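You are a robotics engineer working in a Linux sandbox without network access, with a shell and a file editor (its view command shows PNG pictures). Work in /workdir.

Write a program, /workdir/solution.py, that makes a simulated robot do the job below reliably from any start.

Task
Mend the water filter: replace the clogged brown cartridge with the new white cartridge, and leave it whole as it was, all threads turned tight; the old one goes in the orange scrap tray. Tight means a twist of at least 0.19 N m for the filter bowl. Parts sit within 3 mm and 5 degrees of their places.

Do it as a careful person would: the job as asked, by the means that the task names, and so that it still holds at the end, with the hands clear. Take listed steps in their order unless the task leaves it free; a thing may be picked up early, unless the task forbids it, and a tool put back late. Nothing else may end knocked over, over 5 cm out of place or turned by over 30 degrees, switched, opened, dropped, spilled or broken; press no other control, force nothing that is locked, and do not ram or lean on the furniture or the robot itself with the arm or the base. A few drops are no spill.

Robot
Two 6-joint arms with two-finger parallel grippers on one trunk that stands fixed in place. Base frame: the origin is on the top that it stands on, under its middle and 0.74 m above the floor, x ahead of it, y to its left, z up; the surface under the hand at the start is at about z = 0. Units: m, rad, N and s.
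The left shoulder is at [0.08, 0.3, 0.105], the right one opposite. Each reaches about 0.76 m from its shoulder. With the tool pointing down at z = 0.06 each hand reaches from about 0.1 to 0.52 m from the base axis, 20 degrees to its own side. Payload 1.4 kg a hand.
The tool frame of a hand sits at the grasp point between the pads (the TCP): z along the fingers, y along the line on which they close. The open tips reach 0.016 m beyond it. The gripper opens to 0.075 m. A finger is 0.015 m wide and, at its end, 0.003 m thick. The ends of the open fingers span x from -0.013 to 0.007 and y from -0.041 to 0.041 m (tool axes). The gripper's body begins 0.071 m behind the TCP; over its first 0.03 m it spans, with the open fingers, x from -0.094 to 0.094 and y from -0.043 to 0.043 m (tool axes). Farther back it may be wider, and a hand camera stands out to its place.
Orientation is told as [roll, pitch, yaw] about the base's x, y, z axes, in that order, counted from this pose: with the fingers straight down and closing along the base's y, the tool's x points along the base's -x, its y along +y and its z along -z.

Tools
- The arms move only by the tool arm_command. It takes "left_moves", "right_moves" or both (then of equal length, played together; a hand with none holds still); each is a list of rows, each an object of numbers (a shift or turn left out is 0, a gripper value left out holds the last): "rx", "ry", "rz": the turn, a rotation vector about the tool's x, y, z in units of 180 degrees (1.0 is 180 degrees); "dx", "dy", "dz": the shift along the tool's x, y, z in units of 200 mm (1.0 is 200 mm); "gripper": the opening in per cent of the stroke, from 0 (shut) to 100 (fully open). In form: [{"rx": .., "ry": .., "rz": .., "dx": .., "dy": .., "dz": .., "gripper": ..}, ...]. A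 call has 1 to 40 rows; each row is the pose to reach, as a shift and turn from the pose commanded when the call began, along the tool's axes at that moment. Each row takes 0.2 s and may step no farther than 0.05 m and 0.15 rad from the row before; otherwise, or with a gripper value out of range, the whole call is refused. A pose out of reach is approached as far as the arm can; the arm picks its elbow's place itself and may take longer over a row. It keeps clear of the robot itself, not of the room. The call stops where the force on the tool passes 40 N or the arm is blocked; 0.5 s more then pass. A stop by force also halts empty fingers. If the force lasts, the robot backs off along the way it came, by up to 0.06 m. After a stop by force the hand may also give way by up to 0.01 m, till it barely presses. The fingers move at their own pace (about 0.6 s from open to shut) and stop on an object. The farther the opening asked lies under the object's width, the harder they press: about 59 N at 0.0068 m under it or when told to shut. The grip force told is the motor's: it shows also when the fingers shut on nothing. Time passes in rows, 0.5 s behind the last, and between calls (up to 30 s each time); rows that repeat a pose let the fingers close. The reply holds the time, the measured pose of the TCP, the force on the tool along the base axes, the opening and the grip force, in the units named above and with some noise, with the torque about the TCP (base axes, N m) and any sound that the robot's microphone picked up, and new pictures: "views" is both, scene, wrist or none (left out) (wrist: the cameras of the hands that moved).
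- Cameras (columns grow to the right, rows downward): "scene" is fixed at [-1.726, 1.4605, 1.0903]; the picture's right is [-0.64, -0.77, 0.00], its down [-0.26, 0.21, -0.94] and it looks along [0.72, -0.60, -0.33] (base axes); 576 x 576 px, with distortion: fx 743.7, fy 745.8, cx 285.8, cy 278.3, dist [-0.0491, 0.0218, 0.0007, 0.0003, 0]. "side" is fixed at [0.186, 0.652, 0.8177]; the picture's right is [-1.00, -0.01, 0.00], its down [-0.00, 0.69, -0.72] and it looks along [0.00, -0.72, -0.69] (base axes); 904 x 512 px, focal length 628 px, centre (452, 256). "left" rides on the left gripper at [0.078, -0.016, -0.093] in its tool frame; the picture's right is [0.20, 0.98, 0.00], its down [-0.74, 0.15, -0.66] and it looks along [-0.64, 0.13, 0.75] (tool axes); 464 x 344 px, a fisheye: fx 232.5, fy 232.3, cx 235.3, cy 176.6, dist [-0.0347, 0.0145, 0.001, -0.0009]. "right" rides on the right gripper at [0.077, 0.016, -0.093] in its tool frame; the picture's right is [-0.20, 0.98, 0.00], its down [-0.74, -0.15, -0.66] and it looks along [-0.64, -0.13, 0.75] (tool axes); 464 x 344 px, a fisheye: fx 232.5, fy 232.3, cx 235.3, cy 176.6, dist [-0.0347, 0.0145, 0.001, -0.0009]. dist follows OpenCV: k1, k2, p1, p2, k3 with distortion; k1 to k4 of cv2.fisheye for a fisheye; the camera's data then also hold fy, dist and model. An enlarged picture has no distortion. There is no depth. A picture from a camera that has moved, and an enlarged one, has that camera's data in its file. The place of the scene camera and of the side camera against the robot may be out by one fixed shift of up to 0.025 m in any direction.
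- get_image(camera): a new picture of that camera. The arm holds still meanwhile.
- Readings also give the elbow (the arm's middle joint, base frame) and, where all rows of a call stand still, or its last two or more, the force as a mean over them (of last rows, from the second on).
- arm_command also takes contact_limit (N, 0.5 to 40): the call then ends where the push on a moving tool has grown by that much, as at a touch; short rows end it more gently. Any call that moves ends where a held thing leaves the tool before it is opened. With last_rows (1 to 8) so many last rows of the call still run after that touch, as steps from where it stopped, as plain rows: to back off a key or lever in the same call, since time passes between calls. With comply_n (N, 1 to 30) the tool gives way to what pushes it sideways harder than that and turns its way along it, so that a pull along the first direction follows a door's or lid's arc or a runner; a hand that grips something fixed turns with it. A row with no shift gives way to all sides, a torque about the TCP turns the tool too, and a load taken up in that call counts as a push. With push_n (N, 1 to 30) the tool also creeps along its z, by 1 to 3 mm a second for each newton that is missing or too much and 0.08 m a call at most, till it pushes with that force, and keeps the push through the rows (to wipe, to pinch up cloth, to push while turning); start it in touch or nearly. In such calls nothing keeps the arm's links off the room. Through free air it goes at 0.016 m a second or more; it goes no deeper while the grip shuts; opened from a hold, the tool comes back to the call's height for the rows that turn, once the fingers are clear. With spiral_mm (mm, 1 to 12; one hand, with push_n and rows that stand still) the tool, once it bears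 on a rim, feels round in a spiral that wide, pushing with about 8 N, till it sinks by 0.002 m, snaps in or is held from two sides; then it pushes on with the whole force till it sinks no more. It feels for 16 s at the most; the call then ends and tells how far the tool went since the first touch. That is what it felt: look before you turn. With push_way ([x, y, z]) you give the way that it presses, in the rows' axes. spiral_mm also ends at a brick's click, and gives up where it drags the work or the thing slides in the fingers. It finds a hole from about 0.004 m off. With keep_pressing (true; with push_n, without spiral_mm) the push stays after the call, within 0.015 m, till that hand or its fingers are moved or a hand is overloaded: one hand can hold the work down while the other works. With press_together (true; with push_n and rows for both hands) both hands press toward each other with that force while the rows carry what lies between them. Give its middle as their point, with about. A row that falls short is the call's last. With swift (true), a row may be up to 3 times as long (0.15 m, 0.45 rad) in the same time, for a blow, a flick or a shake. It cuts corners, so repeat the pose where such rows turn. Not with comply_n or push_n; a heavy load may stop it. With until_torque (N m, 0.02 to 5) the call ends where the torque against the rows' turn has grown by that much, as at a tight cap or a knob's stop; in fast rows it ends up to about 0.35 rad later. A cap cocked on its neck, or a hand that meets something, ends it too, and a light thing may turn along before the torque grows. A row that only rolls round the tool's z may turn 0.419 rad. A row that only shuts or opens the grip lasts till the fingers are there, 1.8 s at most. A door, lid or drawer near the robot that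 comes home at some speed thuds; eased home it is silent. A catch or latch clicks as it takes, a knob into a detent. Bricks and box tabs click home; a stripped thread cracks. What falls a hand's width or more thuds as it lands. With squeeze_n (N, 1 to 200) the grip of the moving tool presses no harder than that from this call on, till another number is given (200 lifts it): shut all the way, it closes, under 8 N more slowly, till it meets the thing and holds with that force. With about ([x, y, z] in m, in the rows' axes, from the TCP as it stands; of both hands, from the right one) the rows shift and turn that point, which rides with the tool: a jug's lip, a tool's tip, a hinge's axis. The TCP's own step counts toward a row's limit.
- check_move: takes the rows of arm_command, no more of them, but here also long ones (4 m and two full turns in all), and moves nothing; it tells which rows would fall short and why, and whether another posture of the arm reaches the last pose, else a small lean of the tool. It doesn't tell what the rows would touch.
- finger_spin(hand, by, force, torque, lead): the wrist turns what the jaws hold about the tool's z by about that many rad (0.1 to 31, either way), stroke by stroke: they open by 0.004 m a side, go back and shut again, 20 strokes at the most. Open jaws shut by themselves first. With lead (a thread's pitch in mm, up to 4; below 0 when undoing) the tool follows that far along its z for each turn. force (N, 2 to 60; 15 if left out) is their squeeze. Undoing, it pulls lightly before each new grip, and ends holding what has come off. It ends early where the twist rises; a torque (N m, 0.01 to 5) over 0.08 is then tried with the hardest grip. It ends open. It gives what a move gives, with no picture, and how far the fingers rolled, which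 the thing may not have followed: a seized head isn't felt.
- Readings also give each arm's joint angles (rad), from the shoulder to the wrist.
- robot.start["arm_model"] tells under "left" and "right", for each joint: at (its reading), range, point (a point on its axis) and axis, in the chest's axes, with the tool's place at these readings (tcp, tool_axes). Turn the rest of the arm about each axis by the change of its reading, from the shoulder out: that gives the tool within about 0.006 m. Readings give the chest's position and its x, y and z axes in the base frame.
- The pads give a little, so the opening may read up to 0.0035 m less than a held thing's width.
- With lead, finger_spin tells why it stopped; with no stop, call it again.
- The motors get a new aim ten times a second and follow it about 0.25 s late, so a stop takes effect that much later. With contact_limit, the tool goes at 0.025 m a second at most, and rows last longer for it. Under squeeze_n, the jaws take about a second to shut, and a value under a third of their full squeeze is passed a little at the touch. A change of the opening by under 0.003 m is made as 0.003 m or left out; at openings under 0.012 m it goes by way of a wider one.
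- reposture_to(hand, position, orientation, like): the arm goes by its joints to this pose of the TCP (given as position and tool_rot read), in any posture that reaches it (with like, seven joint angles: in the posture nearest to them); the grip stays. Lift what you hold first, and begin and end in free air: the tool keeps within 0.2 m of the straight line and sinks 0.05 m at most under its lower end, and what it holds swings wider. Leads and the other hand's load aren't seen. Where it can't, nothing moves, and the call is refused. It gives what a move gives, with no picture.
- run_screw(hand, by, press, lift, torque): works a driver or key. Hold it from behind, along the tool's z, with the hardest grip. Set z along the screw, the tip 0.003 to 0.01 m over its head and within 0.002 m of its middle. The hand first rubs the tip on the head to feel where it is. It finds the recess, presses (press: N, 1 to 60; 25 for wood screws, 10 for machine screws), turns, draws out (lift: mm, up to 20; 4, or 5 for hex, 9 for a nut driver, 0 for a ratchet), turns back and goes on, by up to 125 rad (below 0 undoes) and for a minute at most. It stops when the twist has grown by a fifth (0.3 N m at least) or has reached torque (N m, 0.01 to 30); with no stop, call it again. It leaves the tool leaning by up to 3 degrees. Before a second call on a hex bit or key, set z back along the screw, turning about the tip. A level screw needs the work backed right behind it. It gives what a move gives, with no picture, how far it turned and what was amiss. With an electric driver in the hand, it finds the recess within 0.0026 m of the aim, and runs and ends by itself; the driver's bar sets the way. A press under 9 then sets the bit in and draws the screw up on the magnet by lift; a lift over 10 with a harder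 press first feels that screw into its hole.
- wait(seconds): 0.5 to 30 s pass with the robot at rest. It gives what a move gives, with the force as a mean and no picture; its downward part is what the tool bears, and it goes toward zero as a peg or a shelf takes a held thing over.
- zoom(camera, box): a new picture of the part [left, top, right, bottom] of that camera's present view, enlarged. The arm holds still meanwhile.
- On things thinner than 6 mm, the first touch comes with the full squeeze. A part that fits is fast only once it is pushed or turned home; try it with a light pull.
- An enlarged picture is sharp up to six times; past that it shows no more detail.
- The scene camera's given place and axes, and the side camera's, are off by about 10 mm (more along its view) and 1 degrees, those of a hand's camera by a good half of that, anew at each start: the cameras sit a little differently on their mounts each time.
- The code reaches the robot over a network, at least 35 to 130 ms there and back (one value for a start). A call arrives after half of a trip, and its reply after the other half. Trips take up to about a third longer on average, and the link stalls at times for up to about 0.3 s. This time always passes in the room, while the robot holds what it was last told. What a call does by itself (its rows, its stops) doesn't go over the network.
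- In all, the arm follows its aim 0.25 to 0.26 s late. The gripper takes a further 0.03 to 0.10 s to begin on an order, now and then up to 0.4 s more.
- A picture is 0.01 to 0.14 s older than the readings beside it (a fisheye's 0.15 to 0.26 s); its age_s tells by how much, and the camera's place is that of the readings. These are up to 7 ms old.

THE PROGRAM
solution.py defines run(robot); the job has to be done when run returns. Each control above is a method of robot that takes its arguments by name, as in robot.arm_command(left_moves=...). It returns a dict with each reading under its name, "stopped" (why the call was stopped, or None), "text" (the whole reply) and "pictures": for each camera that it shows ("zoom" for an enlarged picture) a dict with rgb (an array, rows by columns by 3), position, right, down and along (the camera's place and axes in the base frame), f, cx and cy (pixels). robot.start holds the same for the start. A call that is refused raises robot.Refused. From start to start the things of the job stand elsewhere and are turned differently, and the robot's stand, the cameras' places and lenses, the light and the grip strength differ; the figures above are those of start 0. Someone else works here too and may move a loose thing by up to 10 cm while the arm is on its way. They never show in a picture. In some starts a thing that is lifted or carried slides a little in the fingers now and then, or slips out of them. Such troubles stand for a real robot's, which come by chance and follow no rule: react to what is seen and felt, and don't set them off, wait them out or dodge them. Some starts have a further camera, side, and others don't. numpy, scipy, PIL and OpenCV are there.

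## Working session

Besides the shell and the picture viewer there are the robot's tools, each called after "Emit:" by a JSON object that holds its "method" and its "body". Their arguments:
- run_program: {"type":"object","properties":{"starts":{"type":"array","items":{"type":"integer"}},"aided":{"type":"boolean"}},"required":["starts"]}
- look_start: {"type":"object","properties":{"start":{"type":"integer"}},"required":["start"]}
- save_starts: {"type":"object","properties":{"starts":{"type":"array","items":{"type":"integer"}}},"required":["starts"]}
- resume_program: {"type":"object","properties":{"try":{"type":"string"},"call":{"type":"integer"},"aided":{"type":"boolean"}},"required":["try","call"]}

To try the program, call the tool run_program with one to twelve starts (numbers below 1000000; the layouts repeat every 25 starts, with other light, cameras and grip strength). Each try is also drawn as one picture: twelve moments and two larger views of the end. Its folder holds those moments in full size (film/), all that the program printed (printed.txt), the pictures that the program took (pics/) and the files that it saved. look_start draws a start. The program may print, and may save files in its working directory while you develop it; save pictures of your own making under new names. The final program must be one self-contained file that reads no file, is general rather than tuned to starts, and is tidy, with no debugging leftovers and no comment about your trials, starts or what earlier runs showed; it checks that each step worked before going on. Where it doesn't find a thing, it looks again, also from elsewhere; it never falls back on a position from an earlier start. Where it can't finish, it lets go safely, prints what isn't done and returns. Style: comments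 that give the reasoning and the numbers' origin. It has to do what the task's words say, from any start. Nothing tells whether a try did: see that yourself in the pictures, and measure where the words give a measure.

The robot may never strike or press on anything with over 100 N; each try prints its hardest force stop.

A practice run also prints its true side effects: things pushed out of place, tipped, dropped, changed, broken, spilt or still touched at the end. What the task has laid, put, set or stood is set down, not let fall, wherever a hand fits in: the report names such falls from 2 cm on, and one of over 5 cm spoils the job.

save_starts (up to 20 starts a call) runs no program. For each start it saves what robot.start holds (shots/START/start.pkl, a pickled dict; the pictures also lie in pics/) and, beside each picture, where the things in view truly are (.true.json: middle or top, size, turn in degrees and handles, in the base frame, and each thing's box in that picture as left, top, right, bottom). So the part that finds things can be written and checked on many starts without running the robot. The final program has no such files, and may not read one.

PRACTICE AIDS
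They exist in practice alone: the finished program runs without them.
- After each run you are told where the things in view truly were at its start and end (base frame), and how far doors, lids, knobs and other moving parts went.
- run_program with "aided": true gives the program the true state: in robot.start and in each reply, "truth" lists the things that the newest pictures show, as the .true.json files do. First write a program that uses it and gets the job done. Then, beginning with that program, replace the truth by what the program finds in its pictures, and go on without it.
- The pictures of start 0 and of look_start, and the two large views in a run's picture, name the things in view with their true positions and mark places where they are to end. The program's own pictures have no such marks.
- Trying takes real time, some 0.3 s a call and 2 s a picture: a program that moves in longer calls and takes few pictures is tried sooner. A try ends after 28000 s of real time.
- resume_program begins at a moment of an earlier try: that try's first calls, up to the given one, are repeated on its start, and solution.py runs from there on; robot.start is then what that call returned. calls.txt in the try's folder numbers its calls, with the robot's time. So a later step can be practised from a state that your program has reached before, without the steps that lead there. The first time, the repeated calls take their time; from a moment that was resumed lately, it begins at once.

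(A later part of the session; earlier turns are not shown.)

```bash
cd /workdir; cat src/p5.py src/p6.py
```

```text
# ------------------------------------------------------------------ search

CELL = 0.007
GRID = np.array([[[x, y, 0] for y in np.arange(-0.9, 0.9, CELL)] for x in np.arange(-0.35, 0.85, CELL)])  # the table


def ramp(x, no, yes):
    return np.clip(2 * (x - no) / (yes - no) - 1, -1, 1)


def tints(view):
    """Brightness, blueness and redness. Shade and grain move bare wood along the first two only."""
    red, green, blue = np.log(cv2.GaussianBlur(view.rgb, (0, 0), 1).astype(np.float32) + 10).transpose(2, 0, 1)
    return green, blue - red, red + blue / 2 - 1.5 * green


def learn_table(arm, views):
    """Each camera has its own cast, so colours count from that of the table between the arms' feet."""
    patch = GRID[(abs(GRID[..., 0] - 0.13) < 0.1) & (abs(GRID[..., 1]) < 0.25)]
    samples = []
    for view in views:
        column, row = np.rint(view.project(patch[view.shows(patch)])).astype(int).T
        samples.append(np.stack(tints(view), -1)[row, column])
    arm.table_tint = np.median(np.vstack(samples), 0)


def colours(view):
    """How well each pixel fits each colour, from -1 to 1. The limits lie midway between measured values."""
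    light, blueness, redness = tints(view)
    blueness, redness = blueness - view.arm.table_tint[1], redness - view.arm.table_tint[2]
    neutral = np.minimum(ramp(blueness, 0.15, 0.35), ramp(blueness, 0.85, 0.65))
    pale = np.minimum(neutral, ramp(light, 4.5, 5.0))
    ink = cv2.blur(cv2.morphologyEx(light, cv2.MORPH_BLACKHAT, np.ones((13, 13))).clip(0, 0.5), (17, 17))
    return {"wood": np.minimum.reduce([ramp(blueness, 0.35, 0.15), ramp(redness, 0.14, 0.06), ramp(light, 3.8, 4.3)]),
            "grey": neutral, "white": pale, "blue": ramp(blueness, 0.5, 0.9), "green": ramp(redness, -0.15, -0.35),
            "orange": ramp(redness, 0.04, 0.14),
            "print": np.minimum(ramp(ink, 0.02, 0.07), cv2.blur(cv2.dilate(pale, np.ones((9, 9))), (9, 9)))}


def scan(view, pattern, turns):
    """How well a pattern of (colour, points, weight) fits the view at each turn and each cell of the table."""
    fits, layers = colours(view), {}
    score = np.zeros((len(turns),) + GRID.shape[:2], np.float32)
    for colour, points, weight in pattern:
        for z in np.unique(points[:, 2]):
            if z not in layers:
                layers[z] = view.project(GRID + z * UP).astype(np.float32), view.shows(GRID.reshape(-1, 3) + z * UP)
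            layer = cv2.remap(fits[colour], layers[z][0], None, cv2.INTER_LINEAR) * layers[z][1].reshape(GRID.shape[:2])
            for k, turn in enumerate(turns):
                for shift in np.rint(points[points[:, 2] == z] @ yawed(turn).T / CELL).astype(int):
                    score[k] += np.roll(layer, -shift[:2], (0, 1)) * (weight / len(points))
    return score


def bare_table(views):
    """Places on the table as (x, y, how far bare wood reaches round them). The nearer views count for more."""
    wood = [scan(view, [("wood", np.zeros((1, 3)), 1)], np.zeros(1))[0] for view in views]
    weights = [view.shows(GRID.reshape(-1, 3)).reshape(GRID.shape[:2]) / norm(GRID - view.eye, axis=-1)**4
               for view in views]
    bare = cv2.blur(np.sum(np.multiply(wood, weights), 0) / (np.sum(weights, 0) + 1e-6), (3, 3)) > 0.3
    widths = CELL * cv2.distanceTransform(bare.astype(np.uint8), cv2.DIST_L2, 5)
    return (GRID + widths[..., None] * UP)[::4, ::4].reshape(-1, 3)


def peaks(score, turns, count):
    score = score.copy()
    for _ in range(count):
        k, i, j = np.unravel_index(score.argmax(), score.shape)
        yield float(score[k, i, j]), (GRID[i, j], yawed(turns[k]))
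        score[:, max(i - 4, 0):i + 5, max(j - 4, 0):j + 5] = -1


def levelled(view, pose):
    """Where a thing stands, given that it is upright: its seeming lean is the camera's own."""
    level = rot(swing(pose[1][:, 2], UP))
    return (view.eye + level @ (pose[0] - view.eye)) * [1, 1, 0], level @ pose[1]


def search(view, thing, cells=True):
    """The best sight of a thing on these cells of the table, if there is any, with a weight."""
    score = np.where(cells, scan(view, thing.pattern(), thing.turns), -1)
    found, shape = [], thing.shape()
    for colour_fit, pose in peaks(score, thing.turns, 2):
        if colour_fit < 0.35:
            break
        # The colours fix the thing's place in the picture. A camera that leans or sits
        # otherwise than it is read moves it along the line of sight.
        ray = pose[0] + thing.pivot - view.eye
        slide = ray / min(ray[2], -0.2 * norm(ray))
        spread = np.hstack([0.04 * np.vstack([np.outer(slide, np.cross(LEVEL, ray)[:, 2]), LEVEL]),
                            0.007 * np.r_[slide, 0, 0, 0][:, None],
                            likely([2.2 * thing.step, 2.2 * thing.step, 0.002], [0.005, 0.005, 0.06])])
        sight = view.fit(shape, pose, spread, thing.pivot, thing.step)
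        if sight.match > thing.least_match:
            found.append((colour_fit * sight.match**2 * sight.length / norm(ray), sight))
    return sorted(found, key=lambda pair: -pair[0])[:1]


def place_in(views, thing, cells=True):
    """The place on which most of the views agree, or None. Single views are up to 0.04 out."""
    found = [(weight, levelled(view, sight.pose)) for view in views for weight, sight in search(view, thing, cells)]
    if not found:
        return None
    weights, places = np.array([w for w, _ in found]), np.array([pose[0] for _, pose in found])
    yaws = np.array([bearing(pose[1][:, 0]) for _, pose in found])
    near = cdist(places, places) < 0.07
    weights = weights * near[np.argmax(near @ weights)]
    fold = 1 if thing.turns[-1] > np.pi else 2  # most things look the same after half a turn
    return weights @ places / weights.sum(), yawed(np.angle(weights @ np.exp(1j * fold * yaws)) / fold)


# ---------------------------------------------------------------- planning

# A hold: how high over the underside of what is lifted the fingers pinch it, and how far they tilt.
Hold = namedtuple("Hold", "height tilt")
PINCH = np.array([0.0015, 0, 0.01])  # the point between the pads that goes on a part's axis, 0.007 from the tips
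AMPLE, ENOUGH = 0.035, 0.01  # clearances
# The soft wrist bears a hard pull or push only if that goes through its pitch axis,
# which lies 0.24 behind the tips and 0.044 aside.
STRAIGHT = 10 * DEG
PRESS = Hold(0.008, STRAIGHT)  # the hold on the mesh, with the tips just off the cartridge under it
FROM_BELOW = Hold(0.021, STRAIGHT)  # the hold on the brown cartridge, counted from its spigot's tip
UPSIDE_DOWN = (BROWN.height + SPIGOT) * UP, np.diag([1.0, -1.0, -1.0])
HANDS = "the two hands"  # where the brown cartridge and its mesh go to be parted


def grasp(hold, yaw):
    """The tool's pose from the middle of the underside of what it holds."""
    R = leaning(yaw, hold.tilt)
    return hold.height * UP - R @ PINCH, R


def holds(parts):
    """Ways to take these parts, the best first. A tilt lets the camera see under them."""
    if parts[0] is BOWL:  # as low as it goes with the cap and the knob 0.011 from the palm
        ways = (0.075, 30), (0.07, 37), (0.065, 45), (0.058, 52), (0.047, 60)
        return [Hold(height, tilt * DEG) for height, tilt in ways]
    if parts[-1] is LOWER_MESH:
        height, tilts = Pile(parts).level(LOWER_MESH) + PRESS.height, (10, 25, 36)
    elif len(parts) > 1:  # the pads bear on the wider mesh over the lowest cartridge
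        height, tilts = Pile(parts).level(RESIN if RESIN in parts else parts[0]) + 0.016, (30, 15, 42, 0)
    else:
        height, tilts = 0.012, (25, 10, 0, 36, -15)
    return [Hold(height, tilt * DEG) for tilt in tilts]


def stand_off(parts, hold):
    """How far the hand draws back until its tips are 0.025 over the parts or beside them."""
    return min(0.06 / max(np.sin(hold.tilt), 0.01), (Pile(parts).top - hold.height + 0.039) / np.cos(hold.tilt))


def lift_of(parts, pile):
    """How far parts rise to come clear of a pile: the bowl has to pass the strainer's spigot at 0.155."""
    return 0.14 if parts[0] is BOWL and isinstance(pile, Pile) and BASE in pile.parts else 0.045


def openings(arm, target, bottom, hold, back, lift):
    """The yaws round a place, 9 degrees apart, and how clear the hand is at each as it comes, lifts and goes."""
    turns = np.arange(-126, 127, 9) * DEG
    p, R = grasp(hold, arm.azimuth(bottom) + turns)
    p = bottom + np.stack([p, backed((p, R), back / 2)[0], backed((p, R), back)[0], p + lift / 2 * UP, p + lift * UP])
    R = np.broadcast_to(R, p.shape + (3,))
    clear = np.minimum(arm.clearance(p, R, target, FULL_OPENING).min(0), AMPLE) - 0.002 * abs(turns)
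    for failed in arm.failed:  # what went wrong is tried again only if nothing else is left
        unlike = norm((arm.joints((p, R)) - failed) * LEVER, axis=-1).min(0)
        clear -= (0.002 + 0.9 * np.maximum(clear - 1.3 * ENOUGH, 0)) * np.exp(-(unlike / 0.07)**2)
    return arm.azimuth(bottom) + turns, clear


def access(arm, target, bottom, parts, hold):
    """The clearance and the yaw with which an arm can best take or leave parts whose underside is at bottom."""
    yaws, clear = openings(arm, target, bottom, hold, stand_off(parts, hold), lift_of(parts, target))
    return clear.max(), yaws[clear.argmax()]


def seat_on(target, parts):
    """Where the underside of parts comes to lie on a pile or in the tray."""
    height = target.floor if isinstance(target, Tray) else Pile(target.parts + parts).level(parts[0])
    return target.pose[0] + height * UP


def ratchet(arms, pile):
    """The arm, hold and yaws for the widest clear strokes on the knob, in whole flats of 45 degrees."""
    choices = []
    for arm, tilt in itertools.product(arms, (36, 42, 30, 48, 55)):
        hold = Hold(BOWL_CAP + 0.012, tilt * DEG)
        yaws, clear = openings(arm, pile, pile.pose[0] + (BOWL_SEAT + 0.003) * UP, hold, 0.06, 0.015)
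        for flats in (1, 2, 3):
            for first in range(len(yaws) - 5 * flats):
                least = clear[first:first + 5 * flats + 1].min()
                choices.append((least + 0.012 * flats * (least > 2 * ENOUGH), arm, hold, yaws[first], flats * 45 * DEG))
    score, *choice = max(choices, key=lambda c: c[0])
    if score < 0:
        raise Trouble("neither hand can turn the knob")
    return choice


def meeting(arm):
    """The place and the yaw at which an arm best holds its load level for the other to pull at it.

    The elbows swing out backward for this, so near the wall the hands have to meet further ahead.
    """
    xs, ys, zs, turns = np.arange(0.12, 0.3, 0.02), (0, -0.05, 0.05), (0.3, 0.35, 0.4), (0, -20, 20)
    grid = np.array(list(itertools.product(xs, ys, zs, turns)))
    yaws = bearing(arm.other.foot - arm.foot) + grid[:, 3] * DEG
    clear = AMPLE
    for hand, yaw in ((arm, yaws), (arm.other, yaws + np.pi)):
        for back in (0.02, 0.06, 0.1):
            pose = grid[:, :3] - back * heading(yaw), leaning(yaw, 90 * DEG + STRAIGHT)
            clear = np.minimum(clear, hand.clearance(*pose, HANDS, FULL_OPENING))
    k = np.argmax(clear - 0.02 * norm(grid[:, :3] - [0.16, 0, 0.35], axis=1) - 1e-4 * abs(grid[:, 3]))
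    if clear[k] < 0:
        raise Trouble("there is no room for the hands to meet")
    return grid[k, :3], yaws[k]
```

```bash
cd /workdir; cat src/p7.py
```

```text
# ----------------------------------------------------------------- the job

class Moved(Trouble):
    """A thing isn't where the plan had it, so the plan is made anew."""


SQUEEZE = 30  # N, for carrying and for the knob, round which the fingers then slip before 1.1 N m
# Over the thread's last 30 degrees the twist rises to about 0.33 N m, then the bowl meets its seat.
# 0.19 N m is asked, and the arm's friction adds up to 0.15 to the reading.
TIGHT = 0.42

MAX_STEPS = 80  # the job takes 17 to 21 if all goes well
MAX_FAILURES, MAX_REPLANS = 5, 8  # in a row

# Where each hand looks from: (turn of the arm toward the middle, roll of the hand, reach).
FIRST_LOOKS = [(0, 100), (55, 100), (55, -100), (0, -100), (-55, -100), (-55, 100)]
FURTHER_LOOKS = [(-28, 70, 0.32), (28, 70, 0.32), (80, 40), (80, -100), (28, -70, 0.32), (-28, -70, 0.32), (-70, 0)]


class Job:
    """Keeps track of where every part is, and picks each step from that. So a failed step can be taken up again."""

    def __init__(self, robot):
        self.robot, self.room = robot, fixtures()
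        self.arms = [Arm(robot, side, self.room) for side in ("left", "right")]
        self.arms[0].other, self.arms[1].other = self.arms[::-1]
        self.filter, self.tray, self.leaflet = Pile(CLOGGED), Tray(), Leaflet()
        self.piles = [self.filter, Pile([WHITE])]  # all that stands; a held pile is with its arm
        self.filter.loose, self.screwed = 0.0, True
        self.places = None  # where the table is bare
        self.room_to_press = 1.8 * ENOUGH  # with less, the white cartridge is moved into the open first
        self.astray, self.vanished = set(), []  # things that have to be looked for, and parts that weren't found
        self.replans = self.failures = 0  # how often the present step has been planned anew, and has failed
        self.drift = np.zeros(3)  # how far the readings stray from the true arc in a stroke on the knob

    # ------------------------------------------------------------ seeing

    def place(self, thing, pose):
        thing.pose = pose
        self.room[thing] = thing.body()
        self.astray.discard(thing)
        if thing is self.filter:
            self.room["wall"] = wall_behind(pose, self.leaflet.pose)

    def forget(self, pile):
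        self.piles.remove(pile)
        self.astray.discard(pile)
        del self.room[pile]

    def mislay(self, pile, over):
        """Notes that a pile has fallen from about that point."""
        self.piles.append(pile)
        self.place(pile, (over * [1, 1, 0], LEVEL))
        self.astray.add(pile)

    def pile_of(self, part):
        return next((pile for pile in self.piles if part in pile.parts), None)

    def look(self, arm, at=None):
        picture = self.robot.get_image(camera=arm.side)["pictures"][arm.side]
        if arm.camera is arm.given_camera:
            measure_mount(arm, picture)
        view = View(arm, picture)
        arm.pose = view.tool
        view.screens = [(pile.shape(), pile.pose) for pile in self.piles if at and pile not in {at} | self.astray]
        return view

    def survey(self):
        """Lifts both hands over everything, measures the cameras' mounts and finds the things."""
        for arm in self.arms:
            measure_mount(arm, self.robot.start["pictures"][arm.side])
        if play({arm: rise(arm) for arm in self.arms}):
            raise Trouble("a hand was stopped as it rose")
        self.room["unseen"] = unseen(self.arms[0].foot)
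        views, missing = [], [self.leaflet, self.tray, *self.piles]
        for looks in (FIRST_LOOKS, FURTHER_LOOKS):
            for arm in self.arms:
                views += self.tour(arm, looks)
                learn_table(arm, [view for view in views if view.arm is arm])
            for thing in missing:
                thing.pose = place_in(views, thing)
            missing = [thing for thing in missing if not thing.pose]
            if not missing:
                break
        if missing or any(arm.camera is arm.given_camera for arm in self.arms):
            raise Trouble(f"the {missing[0].name} wasn't found" if missing else "a camera doesn't show its fingers")
        del self.room["unseen"]
        self.places = bare_table(views)
        for thing in (self.leaflet, self.tray, *self.piles):
            self.place(thing, thing.pose)

    def tour(self, arm, looks):
        for look in looks:
            try:
                arm.travel(arm.look_pose(*look))
            except Blocked:
                continue
            yield self.look(arm)
        self.rest(arm)

    def seek(self, thing):
        """Looks from high up, with each hand that is free to roll, for a thing that has been moved or has fallen."""
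        cells = norm(GRID - thing.pose[0], axis=-1) < 0.4
        for known in (self.tray, *self.piles):
            if known not in self.astray:
                cells &= known.body()(GRID + 0.01 * UP) > 0.018
        for looks, arm in itertools.product((FIRST_LOOKS, FURTHER_LOOKS), self.arms):
            if arm.held and arm.held.parts != [LOWER_MESH]:
                continue
            if not arm.other.held:
                self.rest(arm.other)
            views = list(self.tour(arm, looks))
            if thing.parts == UPPER_PARTS and place_in(views, Pile(UPPER_PARTS[:2]), cells):  # the fall parted them
                self.mislay(Pile(thing.parts[2:]), thing.pose[0])
                del thing.parts[2:]
            pose = place_in(views, thing, cells)
            if pose:
                return self.place(thing, pose)
        if thing.parts != [BROWN]:
            raise Trouble(f"the {thing.name} is nowhere to be seen")
        # Its colour hides it in the tray. Wherever it is, the filter can be mended without it.
        self.forget(thing)
        self.vanished += thing.parts

    def find(self, arm, thing, leeway=0.025):
        """The first close look at a thing: its pose as this arm's readings have it here.

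        The plan holds if the thing is within the leeway. That grows with each new plan,
        since the two arms may disagree for good, by up to 0.05.
        """
        view = self.look(arm, thing)
        if arm.held:
            self.measure_load(view)
        sight = first_sight(view, thing)
        if sight.match < thing.least_match:
            found = search(view, thing, norm(GRID - thing.pose[0], axis=-1) < 0.16)
            if not found and thing is self.filter:  # it is bolted down, so it takes another view
                raise Trouble("the filter can't be made out")
            if not found:
                self.astray.add(thing)
                raise Moved(f"the {thing.name} isn't in sight")
            sight = found[0][1]
        planned = thing.pose[0]
        self.place(thing, levelled(view, sight.pose))
        if norm(thing.pose[0] - planned) > leeway + 0.01 * self.replans:
            raise Moved(f"the {thing.name} stands {norm(thing.pose[0] - planned):.3f} m from where it was seen")
        return sight.pose

    def follow(self, view, thing, seen):
        """A thing's pose after a short move, in which the readings drift by a few mm."""
        for scale in (1, 3):
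            sight = view.fit(thing.shape(), seen, scale * likely(0.003, 0.012), thing.pivot)
            if sight.match > thing.least_match - 0.07:
                return sight.pose
        raise Moved(f"the {thing.name} was lost from sight")

    def measure_load(self, view, needed=True):
        """Updates how the load sits in the hand, as it may slide. The pads keep it in the middle and square."""
        held = view.arm.held
        pinch = (PINCH - held.pose[0]) @ held.pose[1]

        def fit(parts, slid, spread, swivel):
            up = held.level(parts[0]) - slid
            return view.fit(Pile(parts).shape(), compose(view.tool, raised(held.pose, up)),
                            likely([spread, 0.0007, spread], [0.015, swivel, 0.015], view.tool[1]), pinch - up * UP)

        near, wider = fit(held.parts, 0, 0.0015, 0.02), fit(held.parts, 0, 0.006, 0.12)
        guesses = [(wider if wider.match > near.match + 0.06 else near, held.parts, 0)]
        if guesses[0][0].match < 0.6:  # a true fit mostly gives more, a false one under 0.45
            for slid in np.arange(0.012, held.top - pinch[2], 0.011):
                guesses.append((fit(held.parts, slid, 0.006, 0.2), held.parts, slid))
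                if held.parts == UPPER_PARTS and slid > 0.02:  # the pads have left the mesh, so the resin may be gone
                    guesses.append((fit(UPPER_PARTS[2:], slid, 0.006, 0.2), UPPER_PARTS[2:], slid))
        sight, parts, _ = max(guesses, key=lambda guess: guess[0].match - 0.1 * (guess[2] > 0))
        if sight.match < 0.48:
            if needed:
                raise Trouble(f"the {held.name} can't be made out in the hand")
            return
        fallen = held.parts[:-len(parts)]
        held.parts, held.pose = list(parts), compose(inverse(view.tool), sight.pose)
        view.screens.append((held.screen(), sight.pose))
        if fallen:
            self.mislay(Pile(fallen), sight.pose[0])
            raise Moved(f"the {fallen[0].name} has slipped out")

    # ---------------------------------------------------------- deciding

    def next_parts(self):
        """What to take next, or None when all is in place."""
        old, new, mesh = self.pile_of(BROWN), self.pile_of(WHITE), self.pile_of(LOWER_MESH)
        first = next((part for part in (BOWL, RESIN) if old and part in old.parts), None)
        if not first and mesh is not new:
            room = max(self.prospect(arm, [LOWER_MESH], PRESS) for arm in self.pressers())
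            first = WHITE if room < self.room_to_press else None  # to where the mesh can be pressed on
        first = first or (BROWN if old else LOWER_MESH if mesh is not new else self.wanted())
        return first and self.pile_of(first).parts[self.pile_of(first).parts.index(first):]

    def wanted(self):
        return next((part for part in MENDED if part not in self.filter.parts), None)

    def pressers(self):
        """The arms that had best press the mesh on: they get at it, and the other can scrap what hangs on it."""
        pile = self.pile_of(LOWER_MESH)
        parts = [part for part in pile.parts if part in (BROWN, LOWER_MESH)]
        able = [arm for arm in self.arms
                if BROWN not in parts or self.prospect(arm.other, [BROWN], FROM_BELOW) > ENOUGH]
        near = [arm for arm in able if access(arm, pile, pile.foot_of(parts[0]), parts, holds(parts)[0])[0] > ENOUGH]
        return near or able or self.arms

    def destination(self, parts):
        """Where parts belong just now; None means anywhere on the table."""
        if BROWN in parts:
            return self.tray if len(parts) == 1 else HANDS if len(parts) == 2 else None
        if parts == [LOWER_MESH]:
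            return self.pile_of(WHITE)
        due = parts[0] is self.wanted() and parts != [WHITE] and BROWN not in self.filter.parts
        return self.filter if due else None

    def prospect(self, arm, parts, hold):
        """The clearance with which an arm with this hold can bring parts to where they belong."""
        target = self.destination(parts)
        if hold.tilt != STRAIGHT and (target is HANDS or parts == [LOWER_MESH]):
            return -1.0
        if target is HANDS:
            return min(self.prospect(arm.other, [BROWN], FROM_BELOW), self.prospect(arm, [LOWER_MESH], PRESS))
        return access(arm, target, seat_on(target, parts), parts, hold)[0] if target else AMPLE

    def free_place(self, arm, parts, hold):
        """A place on the table for parts, out of the way, from which they can go on. Returns it with a yaw."""
        places = self.places * [1, 1, 0]
        bodies = [body for key, body in self.room.items() if key != "table"] + [hand.base for hand in self.arms]
        space = np.min([self.places[:, 2]] + [body(places + 0.005 * UP) for body in bodies], 0)
        # The hands come at each thing from their arms' side.
        lanes = [rod(hand.foot, thing.pose[0], 0)(places) for hand in self.arms for thing in (self.tray, *self.piles)]
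        merit = 2 * space.clip(0, 0.08) + np.min(lanes, 0).clip(0, 0.15) - 0.1 * norm(places - [0.25, 0, 0], axis=1)
        merit += space.clip(0.08, 0.12)
        usable = (space > Pile(parts).reach + 0.022) & (norm(places - arm.foot, axis=1) < 0.6)
        if parts == [WHITE]:  # it stays there to have the mesh pressed on
            onward = [(hand, WHITE.height, [LOWER_MESH], PRESS) for hand in self.pressers()]
        else:
            onward = [(hand, 0, parts, way) for hand in self.arms for way in holds(parts)
                      if self.destination(parts) and self.prospect(hand, parts, way) > ENOUGH]
        best, choice = ENOUGH / 2, None
        for place in places[usable][np.argsort(-merit[usable])]:
            clear, yaw = access(arm, "place", place, parts, hold)
            if onward and clear > best:
                clear = min(clear, max(access(hand, "place", place + z * UP, *how)[0] for hand, z, *how in onward))
            if clear > best:
                best, choice = clear, (place, yaw)
            if best > AMPLE - 0.005:
                break
        if not choice:
            raise Trouble(f"there is no free place for the {parts[0].name}")
        return choice

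    def step(self):
        """Does the next thing. Returns True once the filter is whole and tight."""
        loaded = sorted((arm for arm in self.arms if arm.held), key=lambda arm: BROWN not in arm.held.parts)
        if loaded:
            return self.deliver(loaded[0])
        parts = self.next_parts()
        if not parts:
            self.tighten()
            return True
        return self.unscrew() if self.screwed else self.fetch(parts)

    def fetch(self, parts):
        """Takes parts with an arm that can also deliver them, or else with one that can bring them nearer."""
        pile, choices = self.pile_of(parts[0]), []
        for arm in self.arms:
            for rank, hold in enumerate(holds(parts)):
                clear, yaw = access(arm, pile, pile.foot_of(parts[0]), parts, hold)
                if clear > -ENOUGH / 2:
                    both = min(clear, self.prospect(arm, parts, hold))
                    choices.append(((both > ENOUGH, (both if both > ENOUGH else clear) - 0.002 * rank), arm, hold, yaw))
        if not choices:
            raise Trouble(f"neither hand gets at the {parts[0].name}")
        self.take(pile, parts, *max(choices, key=lambda choice: choice[0])[1:])

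    def deliver(self, arm):
        parts, hold = arm.held.parts, arm.hold
        target = self.destination(parts)
        regrip = (self.failures > 1 or arm.slide() > 0.015) and target is not self.tray
        if not target or regrip or self.prospect(arm, parts, hold) < ENOUGH / 2:
            return self.set_aside(arm)
        if target is HANDS:
            return self.pull_apart(arm)
        yaw = access(arm, target, seat_on(target, parts), parts, hold)[1]
        return self.scrap(arm, yaw) if target is self.tray else self.stack(arm, target, yaw)
```

```bash
cd /workdir; cat src/p8.py
```

```text
    # ---------------------------------------------------------- handling

    def rest(self, arm):
        if len(arm.line(arm.rest, 0.005)) > 1:
            arm.travel(arm.rest)

    def steer(self, arm, thing, seen, goal, tolerance):
        """Moves the hand until a picture shows it at goal(seen). Returns the thing's pose as last seen."""
        def miss():
            point, (p, R) = arm.held.pose[0] if arm.held else PINCH, goal(seen)
            off = (p - arm.pose[0] + (R - arm.pose[1]) @ point) @ seen[1]
            return np.hypot(norm(off * [1, 1, 0.3 if arm.held else 1]), 0.02 * norm(rotvec(R @ arm.pose[1].T)))

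        for attempt in range(8):
            if miss() < tolerance:
                break
            # Where the play in the joints makes the hand overshoot, whole steps would hunt round the goal.
            arm.glide(goal(seen) if attempt < 3 else between(arm.pose, goal(seen), 3)[1])
            seen = self.sight(arm, thing, seen)
        if miss() > tolerance + (0.0015 if arm.held and BOWL not in arm.held.parts else 0.003):
            raise Trouble(f"the {arm.side} hand stays {miss():.4f} m off its place at the {thing.name}")
        return seen

    def sight(self, arm, thing, seen):
        view = self.look(arm, thing)
        if arm.held:
            self.measure_load(view)
        return self.follow(view, thing, seen)

    def close_in(self, arm, pile, seen, slot, back):
        """From that far back, brings the open fingers round a pile until it is at slot in tool axes."""
        R = arm.aim[1]
        for left in [back] + [stage for stage in (0.05, 0.02, 0) if stage < back - 0.02]:
            seen = self.steer(arm, pile, seen, lambda at: backed(mated(slot, at, R), left), 0.0015 + 0.05 * left)
            arm.way_out = backed(arm.aim, back - left)
        return seen

    def approach(self, arm, pile, level, hold, yaw, back):
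        """Sets the open hand for a hold on the parts from that level up. Returns the pile's pose as seen."""
        self.rest(arm.other)
        arm.grip(FULL_OPENING)
        goal = shifted(grasp(hold, yaw), pile.pose[0] + level * UP)
        arm.travel(backed(goal, back))
        seen = self.find(arm, pile, np.clip(arm.clearance(*goal, pile, FULL_OPENING), ENOUGH, 0.025))
        return self.close_in(arm, pile, seen, raised(inverse(grasp(hold, 0)), -level), back)

    def clasp(self, arm, width, squeeze):
        """The pads give by up to 0.0035, and the knob is 0.003 wider across its corners."""
        arm.grip(0, squeeze)
        if not -0.005 < arm.gap - width < 0.004:
            raise Trouble(f"the {arm.side} fingers shut to {arm.gap:.4f} m where {width:.4f} m was due")

    def withdraw(self, arm, opening=FULL_OPENING):
        """Takes the strain off the wrist, so that it doesn't spring, then opens and draws back."""
        arm.play([arm.pose])
        arm.grip(opening)
        arm.held = None
        arm.back_out()

    def take(self, pile, parts, arm, hold, yaw):
        """Grips parts, lifts them clear of their pile, and sees what has come up."""
        level, back, lift = pile.level(parts[0]), stand_off(parts, hold), lift_of(parts, pile)
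        seen = self.approach(arm, pile, level, hold, yaw, back)
        self.clasp(arm, 2 * Pile(parts).reach, SQUEEZE)
        seen = self.sight(arm, pile, seen)
        start, whole = arm.pose, compose(inverse(arm.pose), seen)
        heights = np.linspace(0, lift, int(lift / 0.028) + 1)[1:]  # the bowl has only 0.003 to spare round the stack
        arm.nudge(shifted(start, heights[0] * seen[1][:, 2]), 0.004)
        risen = arm.pose[0][2] - start[0][2]
        slipped = arm.misses(Pile(parts))
        load = parts if slipped else None
        if not slipped and risen > 0.7 * heights[0]:
            load = self.parting(self.look(arm, pile), pile, parts, seen, whole)
        if not load:
            self.lower(arm, risen)
            self.screwed = pile is self.filter and parts[0] is BOWL
            raise Trouble(f"the {parts[0].name} didn't come up")
        lifted = pile.level(load[0])
        arm.held, arm.way_out = Pile(load, raised(whole, lifted)), shifted(start, lift * seen[1][:, 2])
        arm.hold, arm.stance = Hold(hold.height + level - lifted, hold.tilt), yawed(-yaw) @ seen[1]
        del pile.parts[-len(load):]
        if pile.parts:
            self.place(pile, pile.pose)
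        else:
            self.forget(pile)
        if slipped:
            raise Trouble(f"the {parts[0].name} slipped out")
        for height in heights[:-1]:
            seen = self.centre(arm, pile, seen, lifted + height, start[1], 0.002)
        if len(heights) > 1:
            arm.glide(shifted(arm.pose, heights[0] * seen[1][:, 2]))
        arm.way_out = None

    def parting(self, view, pile, parts, seen, whole):
        """What came up and sits well in the hand: the parts meant, a mesh without its cartridge, or None.

        A cartridge's edges are faint in the shade of its mesh, so one that has stayed behind has to show clearly.
        """
        def fit(some, pose, spread):
            return view.fit(Pile(some).shape(), pose, spread, Pile(some).pivot) if some else Sight(pose, 0, 0)

        screens, choices = view.screens, [(evidence(fit(pile.parts, seen, likely(0.002, 0.015))), None)]
        for load, doubt in [(parts, 0)] + [([LOWER_MESH], 0.045)] * (parts[1:] == [LOWER_MESH]):
            view.screens = screens
            came = fit(load, compose(view.tool, raised(whole, pile.level(load[0]))), likely(0.002, 0.015))
            view.screens = screens + [(Pile(load).screen(), came.pose)]
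            stayed = fit(pile.parts[:-len(load)], seen, likely(0.005, 0.08))
            choices.append((evidence(came, stayed) - doubt, load if came.match > 0.55 else None))
        return max(choices, key=lambda choice: choice[0])[1]

    def centre(self, arm, pile, seen, height, R, tolerance):
        """Brings the load's underside onto a pile's axis at that height."""
        return self.steer(arm, pile, seen, lambda at: mated(arm.held.pose, raised(at, height), R), tolerance)

    def hover(self, arm, place, yaw):
        """Carries the load until its underside is at place."""
        self.rest(arm.other)
        arm.travel(mated(arm.underside(), (place, yawed(yaw) @ arm.stance), leaning(yaw, arm.hold.tilt)))

    def lower(self, arm, depth):
        """Goes down until the load stands, and returns how far that was.

        Then the reading no longer follows, or the force rises. In free air the lag changes by under 0.005.
        """
        heights, forces, lag = [arm.pose[0][2]], [arm.force[2]], arm.pose[0] - arm.aim[0]
        while heights[0] - heights[-1] < depth and norm(arm.pose[0] - arm.aim[0] - lag) < 0.007:
            stopped = arm.play([shifted(arm.aim, -0.0025 * UP)])
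            heights.append(arm.pose[0][2])
            forces.append(arm.force[2])
            if stopped:
                raise Trouble(f"the {arm.side} hand was stopped on its way down: {stopped}")
            if len(heights) > 3 and (heights[-4] - heights[-1] < 0.0025 or forces[-1] > np.median(forces[:-1]) + 7):
                break
        return heights[0] - heights[-1]

    def set_aside(self, arm):
        """Stands the load on the table. That works by feel, so also with a load that has slid out of sight."""
        pile = arm.held
        place, yaw = self.free_place(arm, pile.parts, arm.hold)
        self.hover(arm, place + 0.045 * UP, yaw)
        self.measure_load(self.look(arm), needed=False)
        above = mated(arm.underside(), (place + 0.045 * UP, yawed(yaw) @ arm.stance), arm.aim[1])
        arm.glide(shifted(above, -0.01 * UP))
        depth = self.lower(arm, 0.06)
        self.measure_load(self.look(arm), needed=False)
        foot = compose(arm.pose, arm.underside())[0]
        # The readings are up to 0.025 out, or more if place after place seems too high.
        if depth >= 0.06 or foot[2] > 0.025 + 0.01 * self.failures:
            self.places = self.places[norm((self.places - place)[:, :2], axis=1) > 0.07]
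            arm.glide(above)
            raise Trouble(f"the place meant for the {pile.name} isn't bare table")
        self.piles.append(pile)
        self.room_to_press *= 0.5 if pile.parts == [WHITE] else 1  # it won't get much better than this
        self.place(pile, (foot * [1, 1, 0], LEVEL))
        arm.way_out = backed(arm.pose, stand_off(pile.parts, arm.hold))
        self.withdraw(arm)
        self.find(arm, pile)

    def scrap(self, arm, yaw):
        self.hover(arm, self.tray.pose[0] + 0.055 * UP, yaw)
        seen, arm.way_out = self.find(arm, self.tray), arm.aim
        for height in (0.055, self.tray.floor + 0.022):  # one that has fallen over has its spigot on the underside
            arm.glide(mated(arm.underside(), raised(seen, height), arm.aim[1]))
            seen = self.sight(arm, self.tray, seen)
        if not 0.005 < self.lower(arm, 0.035) < 0.035:
            raise Trouble("the tray's floor isn't where it was seen")
        arm.way_out = backed(arm.pose, 0.06)
        self.withdraw(arm, 0.066)  # the tray is only 0.11 wide

    def stack(self, arm, target, yaw):
        """Puts the load on a pile: centres it over the spigot by sight, lowers it and sees that it is home."""
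        parts = arm.held.parts
        level, lift = Pile(target.parts + parts).level(parts[0]), lift_of(parts, target)
        # A hand that tilts far has its camera near the bowl's rim, and sees the stack only from further back.
        back = np.interp(arm.hold.tilt, [30 * DEG, 45 * DEG], [0, 0.07]) * heading(yaw) * (BOWL in parts)
        self.hover(arm, target.pose[0] + (level + lift) * UP - back, yaw)
        R, seen = arm.aim[1], self.find(arm, target)
        seen, arm.way_out = self.centre(arm, target, seen, level + lift, R, 0.003), arm.aim
        # A step down can overshoot by a fifth of its length, so the last before the spigot is short.
        for height in np.linspace(lift, 0.021, int(lift / 0.027) + 1)[1:]:
            seen = self.centre(arm, target, seen, level + height, R, 0.002)
        seen = self.centre(arm, target, seen, level + 0.012, R, 0.001)
        if parts == [LOWER_MESH]:
            self.press(arm, seen, level, R)
        else:
            self.seat(arm, target, seen, level, R)
        target.parts += parts
        self.place(target, target.pose)
        arm.way_out = backed(arm.pose, stand_off(parts, arm.hold))
        self.withdraw(arm)
        if target is self.filter and parts != [BOWL]:
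            self.inspect(arm, Pile(parts))
        self.find(arm, target)

    def inspect(self, arm, load):
        """Sees that parts still sit square on the filter once let go. Cocked ones are gripped again as they stand."""
        view = self.look(arm, self.filter)
        place = raised(first_sight(view, self.filter).pose, self.filter.level(load.parts[0]))
        sight = view.fit_widely(load.shape(), place, likely(0.005, 0.1), load.pivot)
        there = sight.match > load.least_match
        if there and norm(swing(place[1][:, 2], sight.pose[1][:, 2])) < 5 * DEG:
            return
        del self.filter.parts[-len(load.parts):]
        self.place(self.filter, self.filter.pose)
        self.mislay(load, place[0])
        if there:
            seen = self.close_in(arm, load, sight.pose, inverse(grasp(arm.hold, 0)), stand_off(load.parts, arm.hold))
            self.clasp(arm, 2 * load.reach, SQUEEZE)
            load.pose = compose(inverse(arm.pose), self.sight(arm, load, seen))
            self.forget(load)
            arm.held, arm.way_out = load, shifted(arm.pose, lift_of(load.parts, self.filter) * UP)
        raise Trouble(f"the {load.name} didn't stay square on the filter")

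    def seat(self, arm, target, seen, level, R):
        """Goes down until a picture shows the load home. From on top of the spigot it is lifted and centred anew."""
        for allowance in np.linspace(0.002, SPIGOT / 2, 4):  # the height is measured to about 0.001
            for _ in range(3):
                arm.nudge(mated(arm.held.pose, raised(seen, level - 0.0015), R), 0.002)
                seen = self.sight(arm, target, seen)
                offset = compose(inverse(raised(seen, level)), compose(arm.pose, arm.held.pose))[0]
                if not 0.001 < offset[2] < SPIGOT / 2:  # it is home, or stands on the spigot
                    break
            if offset[2] < allowance and norm(offset[:2]) < 0.003:
                return
            arm.glide(shifted(arm.pose, (0.012 - offset[2]) * seen[1][:, 2]))
            seen = self.centre(arm, target, self.sight(arm, target, seen), level + 0.012, R, 0.0006)
        raise Trouble(f"the {arm.held.parts[0].name} doesn't go home on the {target.name}")

    def press(self, arm, seen, level, R):
        """Presses the mesh on. It hides its cartridge from here, so the check is that the two come up together.

        A push fit takes up to 25 N. The reading may be 5 N out, and a step adds up to 5 N.
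        """
        arm.nudge(mated(arm.held.pose, raised(seen, level - 0.0015), R), 0.002)
        arm.grip(0, 200)
        axis = seen[1][:, 2]
        for _ in range(25):
            # Near the mast the robot's guard drops so short a step without a word, so it is asked about a longer one.
            if not arm.reaches([shifted(arm.aim, -0.004 * axis)]):
                arm.failed.append(arm.joints(arm.pose))
                break
            if arm.play([shifted(arm.aim, -0.0015 * axis)]) or arm.force @ axis > 30:
                break
        else:
            if arm.force @ axis < 12:  # no more than friction gives in free air
                raise Trouble("the mesh meets nothing to press on")
        arm.play([arm.pose])

    def pull_apart(self, arm):
        """The other hand takes the brown cartridge from below, and the two pull it off the mesh."""
        other, (middle, yaw) = arm.other, meeting(arm)
        self.rest(other)
        lying = middle + 0.015 * heading(yaw), leaning(yaw, -90 * DEG)  # with its underside toward the other arm
        arm.travel(mated(arm.held.pose, lying, leaning(yaw, 90 * DEG + STRAIGHT)))
        self.measure_load(self.look(arm))
        pair = Pile(arm.held.parts, compose(arm.pose, arm.held.pose))
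        slot = compose(inverse(grasp(FROM_BELOW, 0)), UPSIDE_DOWN)
        other.grip(FULL_OPENING)
        other.travel(backed(mated(slot, pair.pose, leaning(yaw + np.pi, 90 * DEG + STRAIGHT)), 0.075))
        other.way_out = other.aim
        seen = self.close_in(other, pair, self.offered(arm, pair), slot, 0.075)
        self.clasp(other, 2 * BROWN.radius, 200)
        slot = compose(inverse(other.pose), self.sight(other, pair, seen))
        ways = {arm: arm.pose[1] @ arm.held.pose[1][:, 2], other: -other.pose[1] @ slot[1][:, 2]}
        gripped, pulled = other.pose[0], 0.0
        for _ in range(3):  # after a pull that was cut short, the cartridge may be too loose to be let go
            if arm.misses(pair) or arm.slide() > 0.004:  # the tips reach only 0.009 onto the mesh
                self.regrip(arm, pair, shifted(pair.pose, other.pose[0] - gripped))
                pulled = 0.0
            arm.grip(0, 200)
            pulled += pull(ways)
            parted = pulled > 2 * SPIGOT and not arm.misses(pair)
            if parted:
                break
        if not parted or other.misses(pair):
            raise Trouble("the brown cartridge didn't come away in the other hand")
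        other.held, other.hold, other.stance, other.way_out = Pile([BROWN], slot), FROM_BELOW, LEVEL, None
        arm.shed(BROWN)
        for hand in ways:
            hand.grip(0, SQUEEZE)
        play({hand: hand.line(shifted(hand.aim, 0.03 * way)) for hand, way in ways.items()})
        for hand in ways:
            self.measure_load(self.look(hand))

    def regrip(self, arm, pair, seen):
        """Takes the mesh anew, while the other hand holds the cartridge."""
        arm.grip(FULL_OPENING)
        arm.held = None
        seen = self.close_in(arm, pair, self.sight(arm, pair, seen), inverse(grasp(arm.hold, 0)), 0)
        self.clasp(arm, 2 * pair.reach, 200)
        arm.held, arm.way_out = Pile(pair.parts, compose(inverse(arm.pose), self.sight(arm, pair, seen))), None

    def offered(self, arm, pair):
        """The pose of cartridge and mesh as the other hand sees them. Only that one sees if the cartridge has gone."""
        view, mesh = self.look(arm.other), Pile([LOWER_MESH], raised(pair.pose, BROWN.height))
        both, bare = (view.fit_widely(it.shape(), it.pose, likely(0.012, 0.06), it.pivot) for it in (pair, mesh))
        if both.match > 0.56:  # a true fit gives over 0.65, one on a bare mesh up to 0.45
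            return both.pose
        if bare.match < 0.6:
            raise Trouble("the brown cartridge can't be made out from the other hand")
        arm.shed(BROWN)
        self.mislay(Pile([BROWN]), pair.pose[0])
        raise Moved("the brown cartridge has fallen off the mesh")

    # --------------------------------------------------------- the thread

    def strokes(self, way):
        """Works the knob like a ratchet, counter-clockwise (way 1) or clockwise (-1).

        Each time that the knob is freshly gripped, yields the arm, the filter as seen and the angle to turn by.
        """
        arm, hold, yaw, angle = ratchet(self.arms, self.filter)
        seen = self.approach(arm, self.filter, self.filter.level(BOWL), hold, yaw + angle * (way < 0), 0.06)
        R, self.drift = arm.aim[1], np.zeros(3)
        while True:
            self.clasp(arm, KNOB, SQUEEZE)
            start, loose = arm.aim, self.filter.loose
            yield arm, seen, way * angle
            arm.play([arm.pose])
            arm.grip(KNOB + 0.02)
            axis = seen[1][:, 2]
            start = shifted(start, (self.filter.loose - loose) * axis)
            back = arc(arm.aim, seen, rotvec(start[1] @ arm.aim[1].T) @ axis, 0.12)
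            # The way back is 0.004 higher, or the open tips would drag the cap along.
            arm.play([shifted(pose, 0.004 * axis) for pose in bent(back, start[0] - back[-1][0])] + [start])
            arm.way_out = backed(start, 0.06)
            slot = raised(inverse(grasp(hold, 0)), -self.filter.level(BOWL))
            seen = self.sight(arm, self.filter, seen)
            seen = self.steer(arm, self.filter, seen, lambda at: mated(slot, at, R), 0.003)

    def turn(self, arm, seen, angle, step, **options):
        """One stroke, along the thread. Returns whether it was stopped, and how far it went.

        Where the knob pulls the hand off its arc, the next stroke allows for that: a strained thread binds.
        """
        R, strain, axis = arm.pose[1], arm.pose[0] - arm.aim[0], seen[1][:, 2]
        poses = bent(arc(arm.aim, seen, angle, step), PITCH * angle / (2 * np.pi) * axis + self.drift)
        stopped = arm.play(poses[1:], **options)
        if not stopped:
            self.drift = (self.drift + 0.7 * (arm.pose[0] - arm.aim[0] - strain)).clip(-0.008, 0.008)
        turned = rotvec(arm.pose[1] @ R.T) @ axis
        self.filter.loose = np.clip(self.filter.loose + PITCH * turned / (2 * np.pi), 0, THREAD)
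        arm.way_out = backed(arm.pose, 0.06)
        return stopped, abs(turned)

    def lifts(self, arm, seen):
        """A light pull: a bowl in its thread rises by under 0.003, a free one by nearly all of it."""
        arm.play([arm.pose])
        start, axis = arm.pose, seen[1][:, 2]
        arm.play(arm.line(shifted(start, 0.007 * axis), 0.004))
        rise = (arm.pose[0] - start[0]) @ axis
        arm.nudge(shifted(start, -0.0015 * axis), 0.004)  # right back down, so that it doesn't drop when let go
        return rise > 0.0035

    def unscrew(self):
        total, free = 0.0, 0
        for arm, seen, angle in self.strokes(1):
            total += self.turn(arm, seen, angle, 0.12)[1]
            free = free + 1 if self.filter.loose > 0.85 * THREAD and self.lifts(arm, seen) else 0
            if free == 2:
                break
            if total > 12 * np.pi:
                raise Trouble("the bowl doesn't come off its thread")
        self.screwed = False
        self.withdraw(arm)

    def twist(self, arm, seen):
        """Winds up the wrist in small steps. Returns the greatest twist that the bowl stands still against."""
        greatest = 0.0
        for _ in range(10):
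            arm.play(arc(arm.aim, seen, -2 * DEG, 1)[-1:] * 3)
            greatest = max(greatest, (arm.torque + np.cross(arm.pose[0] - seen[0], arm.force)) @ seen[1][:, 2])
            if greatest > TIGHT:
                break
        return greatest

    def tighten(self):
        self.screwed, total = True, 0.0
        for arm, seen, angle in self.strokes(-1):
            arm.play([shifted(arm.aim, -0.002 * seen[1][:, 2])])  # a light push starts the thread
            stopped, turned = self.turn(arm, seen, angle, 0.06, until_torque=0.3)
            total += turned
            if stopped and turned < 20 * DEG and self.twist(arm, seen) > TIGHT:
                break
            if total > 12 * np.pi:
                raise Trouble("the bowl doesn't come tight")
        self.withdraw(arm)
        if self.filter.loose > THREAD / 2:
            self.unscrew()
            raise Trouble("the bowl binds before the end of its thread")

    # ----------------------------------------------------------- mishaps

    def recover(self):
        """After a failed step: takes the hands out of their work, and notes what they have lost."""
        for arm in sorted(self.arms, key=lambda arm: bool(arm.held)):
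            if arm.held and arm.misses(arm.held):
                self.lose(arm)
            elif arm.way_out and arm.held:
                arm.back_out()
            elif arm.way_out:
                self.withdraw(arm)

    def lose(self, arm):
        """The load has slipped out. It is astray, unless a picture shows it on the pile that it was just over."""
        lost, arm.held, foot = arm.held, None, compose(arm.pose, arm.held.pose)[0]
        under = [pile for pile in self.piles if norm((foot - seat_on(pile, lost.parts)) * [1, 1, 0.15]) < 0.04]
        self.mislay(lost, foot)
        arm.way_out = backed(arm.pose, 0.06 if under or arm.way_out else 0)
        self.withdraw(arm)
        for pile in under[:1]:
            view, both = self.look(arm, pile), Pile(pile.parts + lost.parts, pile.pose)
            if evidence(first_sight(view, both)) > evidence(first_sight(view, pile)):
                self.forget(lost)
                pile.parts += lost.parts
                self.place(pile, pile.pose)

    def work(self):
        """Goes from step to step. A thing that has moved calls for a new plan; a failure also for a new way."""
        for _ in range(MAX_STEPS):
            try:
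                self.recover()
                while self.astray:
                    self.seek(min(self.astray, key=lambda thing: thing.name))
                if self.step():
                    return
                self.failures = self.replans = 0
            except Moved as trouble:
                self.replans += 1
                if self.replans > MAX_REPLANS:
                    raise
                print(f"Planning anew: {trouble}.")
            except (Trouble, self.robot.Refused) as trouble:
                self.failures += 1
                if self.failures > MAX_FAILURES:
                    raise
                print(f"Trying again: {trouble}.")
                for arm in self.arms:
                    arm.failed.append(arm.joints(arm.pose))
        raise Trouble("the job takes too many steps")

    def clear_hands(self):
        """Sets down whatever is still held, and takes the hands away."""
        for arm in self.arms * 3:
            try:
                self.recover()
                if arm.held:
                    self.set_aside(arm)
                self.rest(arm)
            except (Trouble, self.robot.Refused) as trouble:
                print(f"The {arm.side} hand isn't clear yet: {trouble}.")

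    def undone(self):
        at_hand = [part for pile in self.piles + [arm.held for arm in self.arms if arm.held] for part in pile.parts]
        missing = [part.name for part in MENDED if part not in self.filter.parts]
        state = f"the filter lacks the {', '.join(missing)}" if missing else "the bowl isn't tight"
        return state + "; the brown cartridge isn't in the tray" * (BROWN in at_hand)


def run(robot):
    job = Job(robot)
    try:
        job.survey()
        job.work()
        brown = "slipped out and wasn't seen again, so it may not be in" if job.vanished else "is in"
        print(f"The filter is whole and tight. The brown cartridge {brown} the tray.")
    except (Trouble, robot.Refused) as trouble:
        print(f"Not done, since {trouble}: {job.undone()}.")
    job.clear_hands()
```

```bash
cd /workdir; cp -r src src_061; cat dev/all.sh; time sh dev/all.sh 0 2>&1 | tail -40 | cut -c1-220
```

```text
cd /workdir; ./b.sh p1.py p2.py p3.py p4.py p5.py p6.py p7.py p8.py; a=${1:-0}; (python3 dev/m1.py $(seq $a $((a+12))) > /tmp/a.txt 2>&1 &  python3 dev/m1.py $(seq $((a+13)) $((a+24))) > /tmp/b.txt 2>&1; wait); cat /tmp/a.txt /tmp/b.txt | sed 's/ take//g; s/aside//g' | cut -c1-320
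0 OK 513 243 16 
1 OK 416 213 8 hand-wall -197 r set_ | hand-leaflet -28 r set_
2 OK 420 214 8 hand-wall -11 r survey* | hand-leaflet -5 r set_
3 OK 516 289 13 hand-mast fo 13 l
4 OK 487 276 6 
5 OK 517 289 34 
6 OK 435 212 9 
7 OK 526 293 12 
8 OK 484 275 7 
9 OK 486 277 12 
10 OK 497 279 17 
11 OK 513 289 9 
12 OK 520 289 10 hand-mast fo 0 r set_
13 OK 472 226 12 
14 OK 513 244 16 hand-mast fo -42 r set_
15 OK 513 289 12 
16 OK 499 287 8 
17 OK 542 295 23 
18 OK 495 228 53 
19 OK 521 289 29 
20 OK 490 277 13 
21 OK 511 289 9 
22 OK 490 277 15 
23 OK 500 278 10 
24 OK 483 276 6 
real	3m27.734s
user	6m3.896s
sys	0m0.825s
```

```bash
cd /workdir; ./b.sh p1.py p2.py p3.py p4.py p5.py p6.py p7.py p8.py; python3 -c "import solution"; wc -l solution.py; md5sum solution.py
```

```text
1861 solution.py
cb4e3bc8f7e8b5bc44a1490bece0f164  solution.py
```

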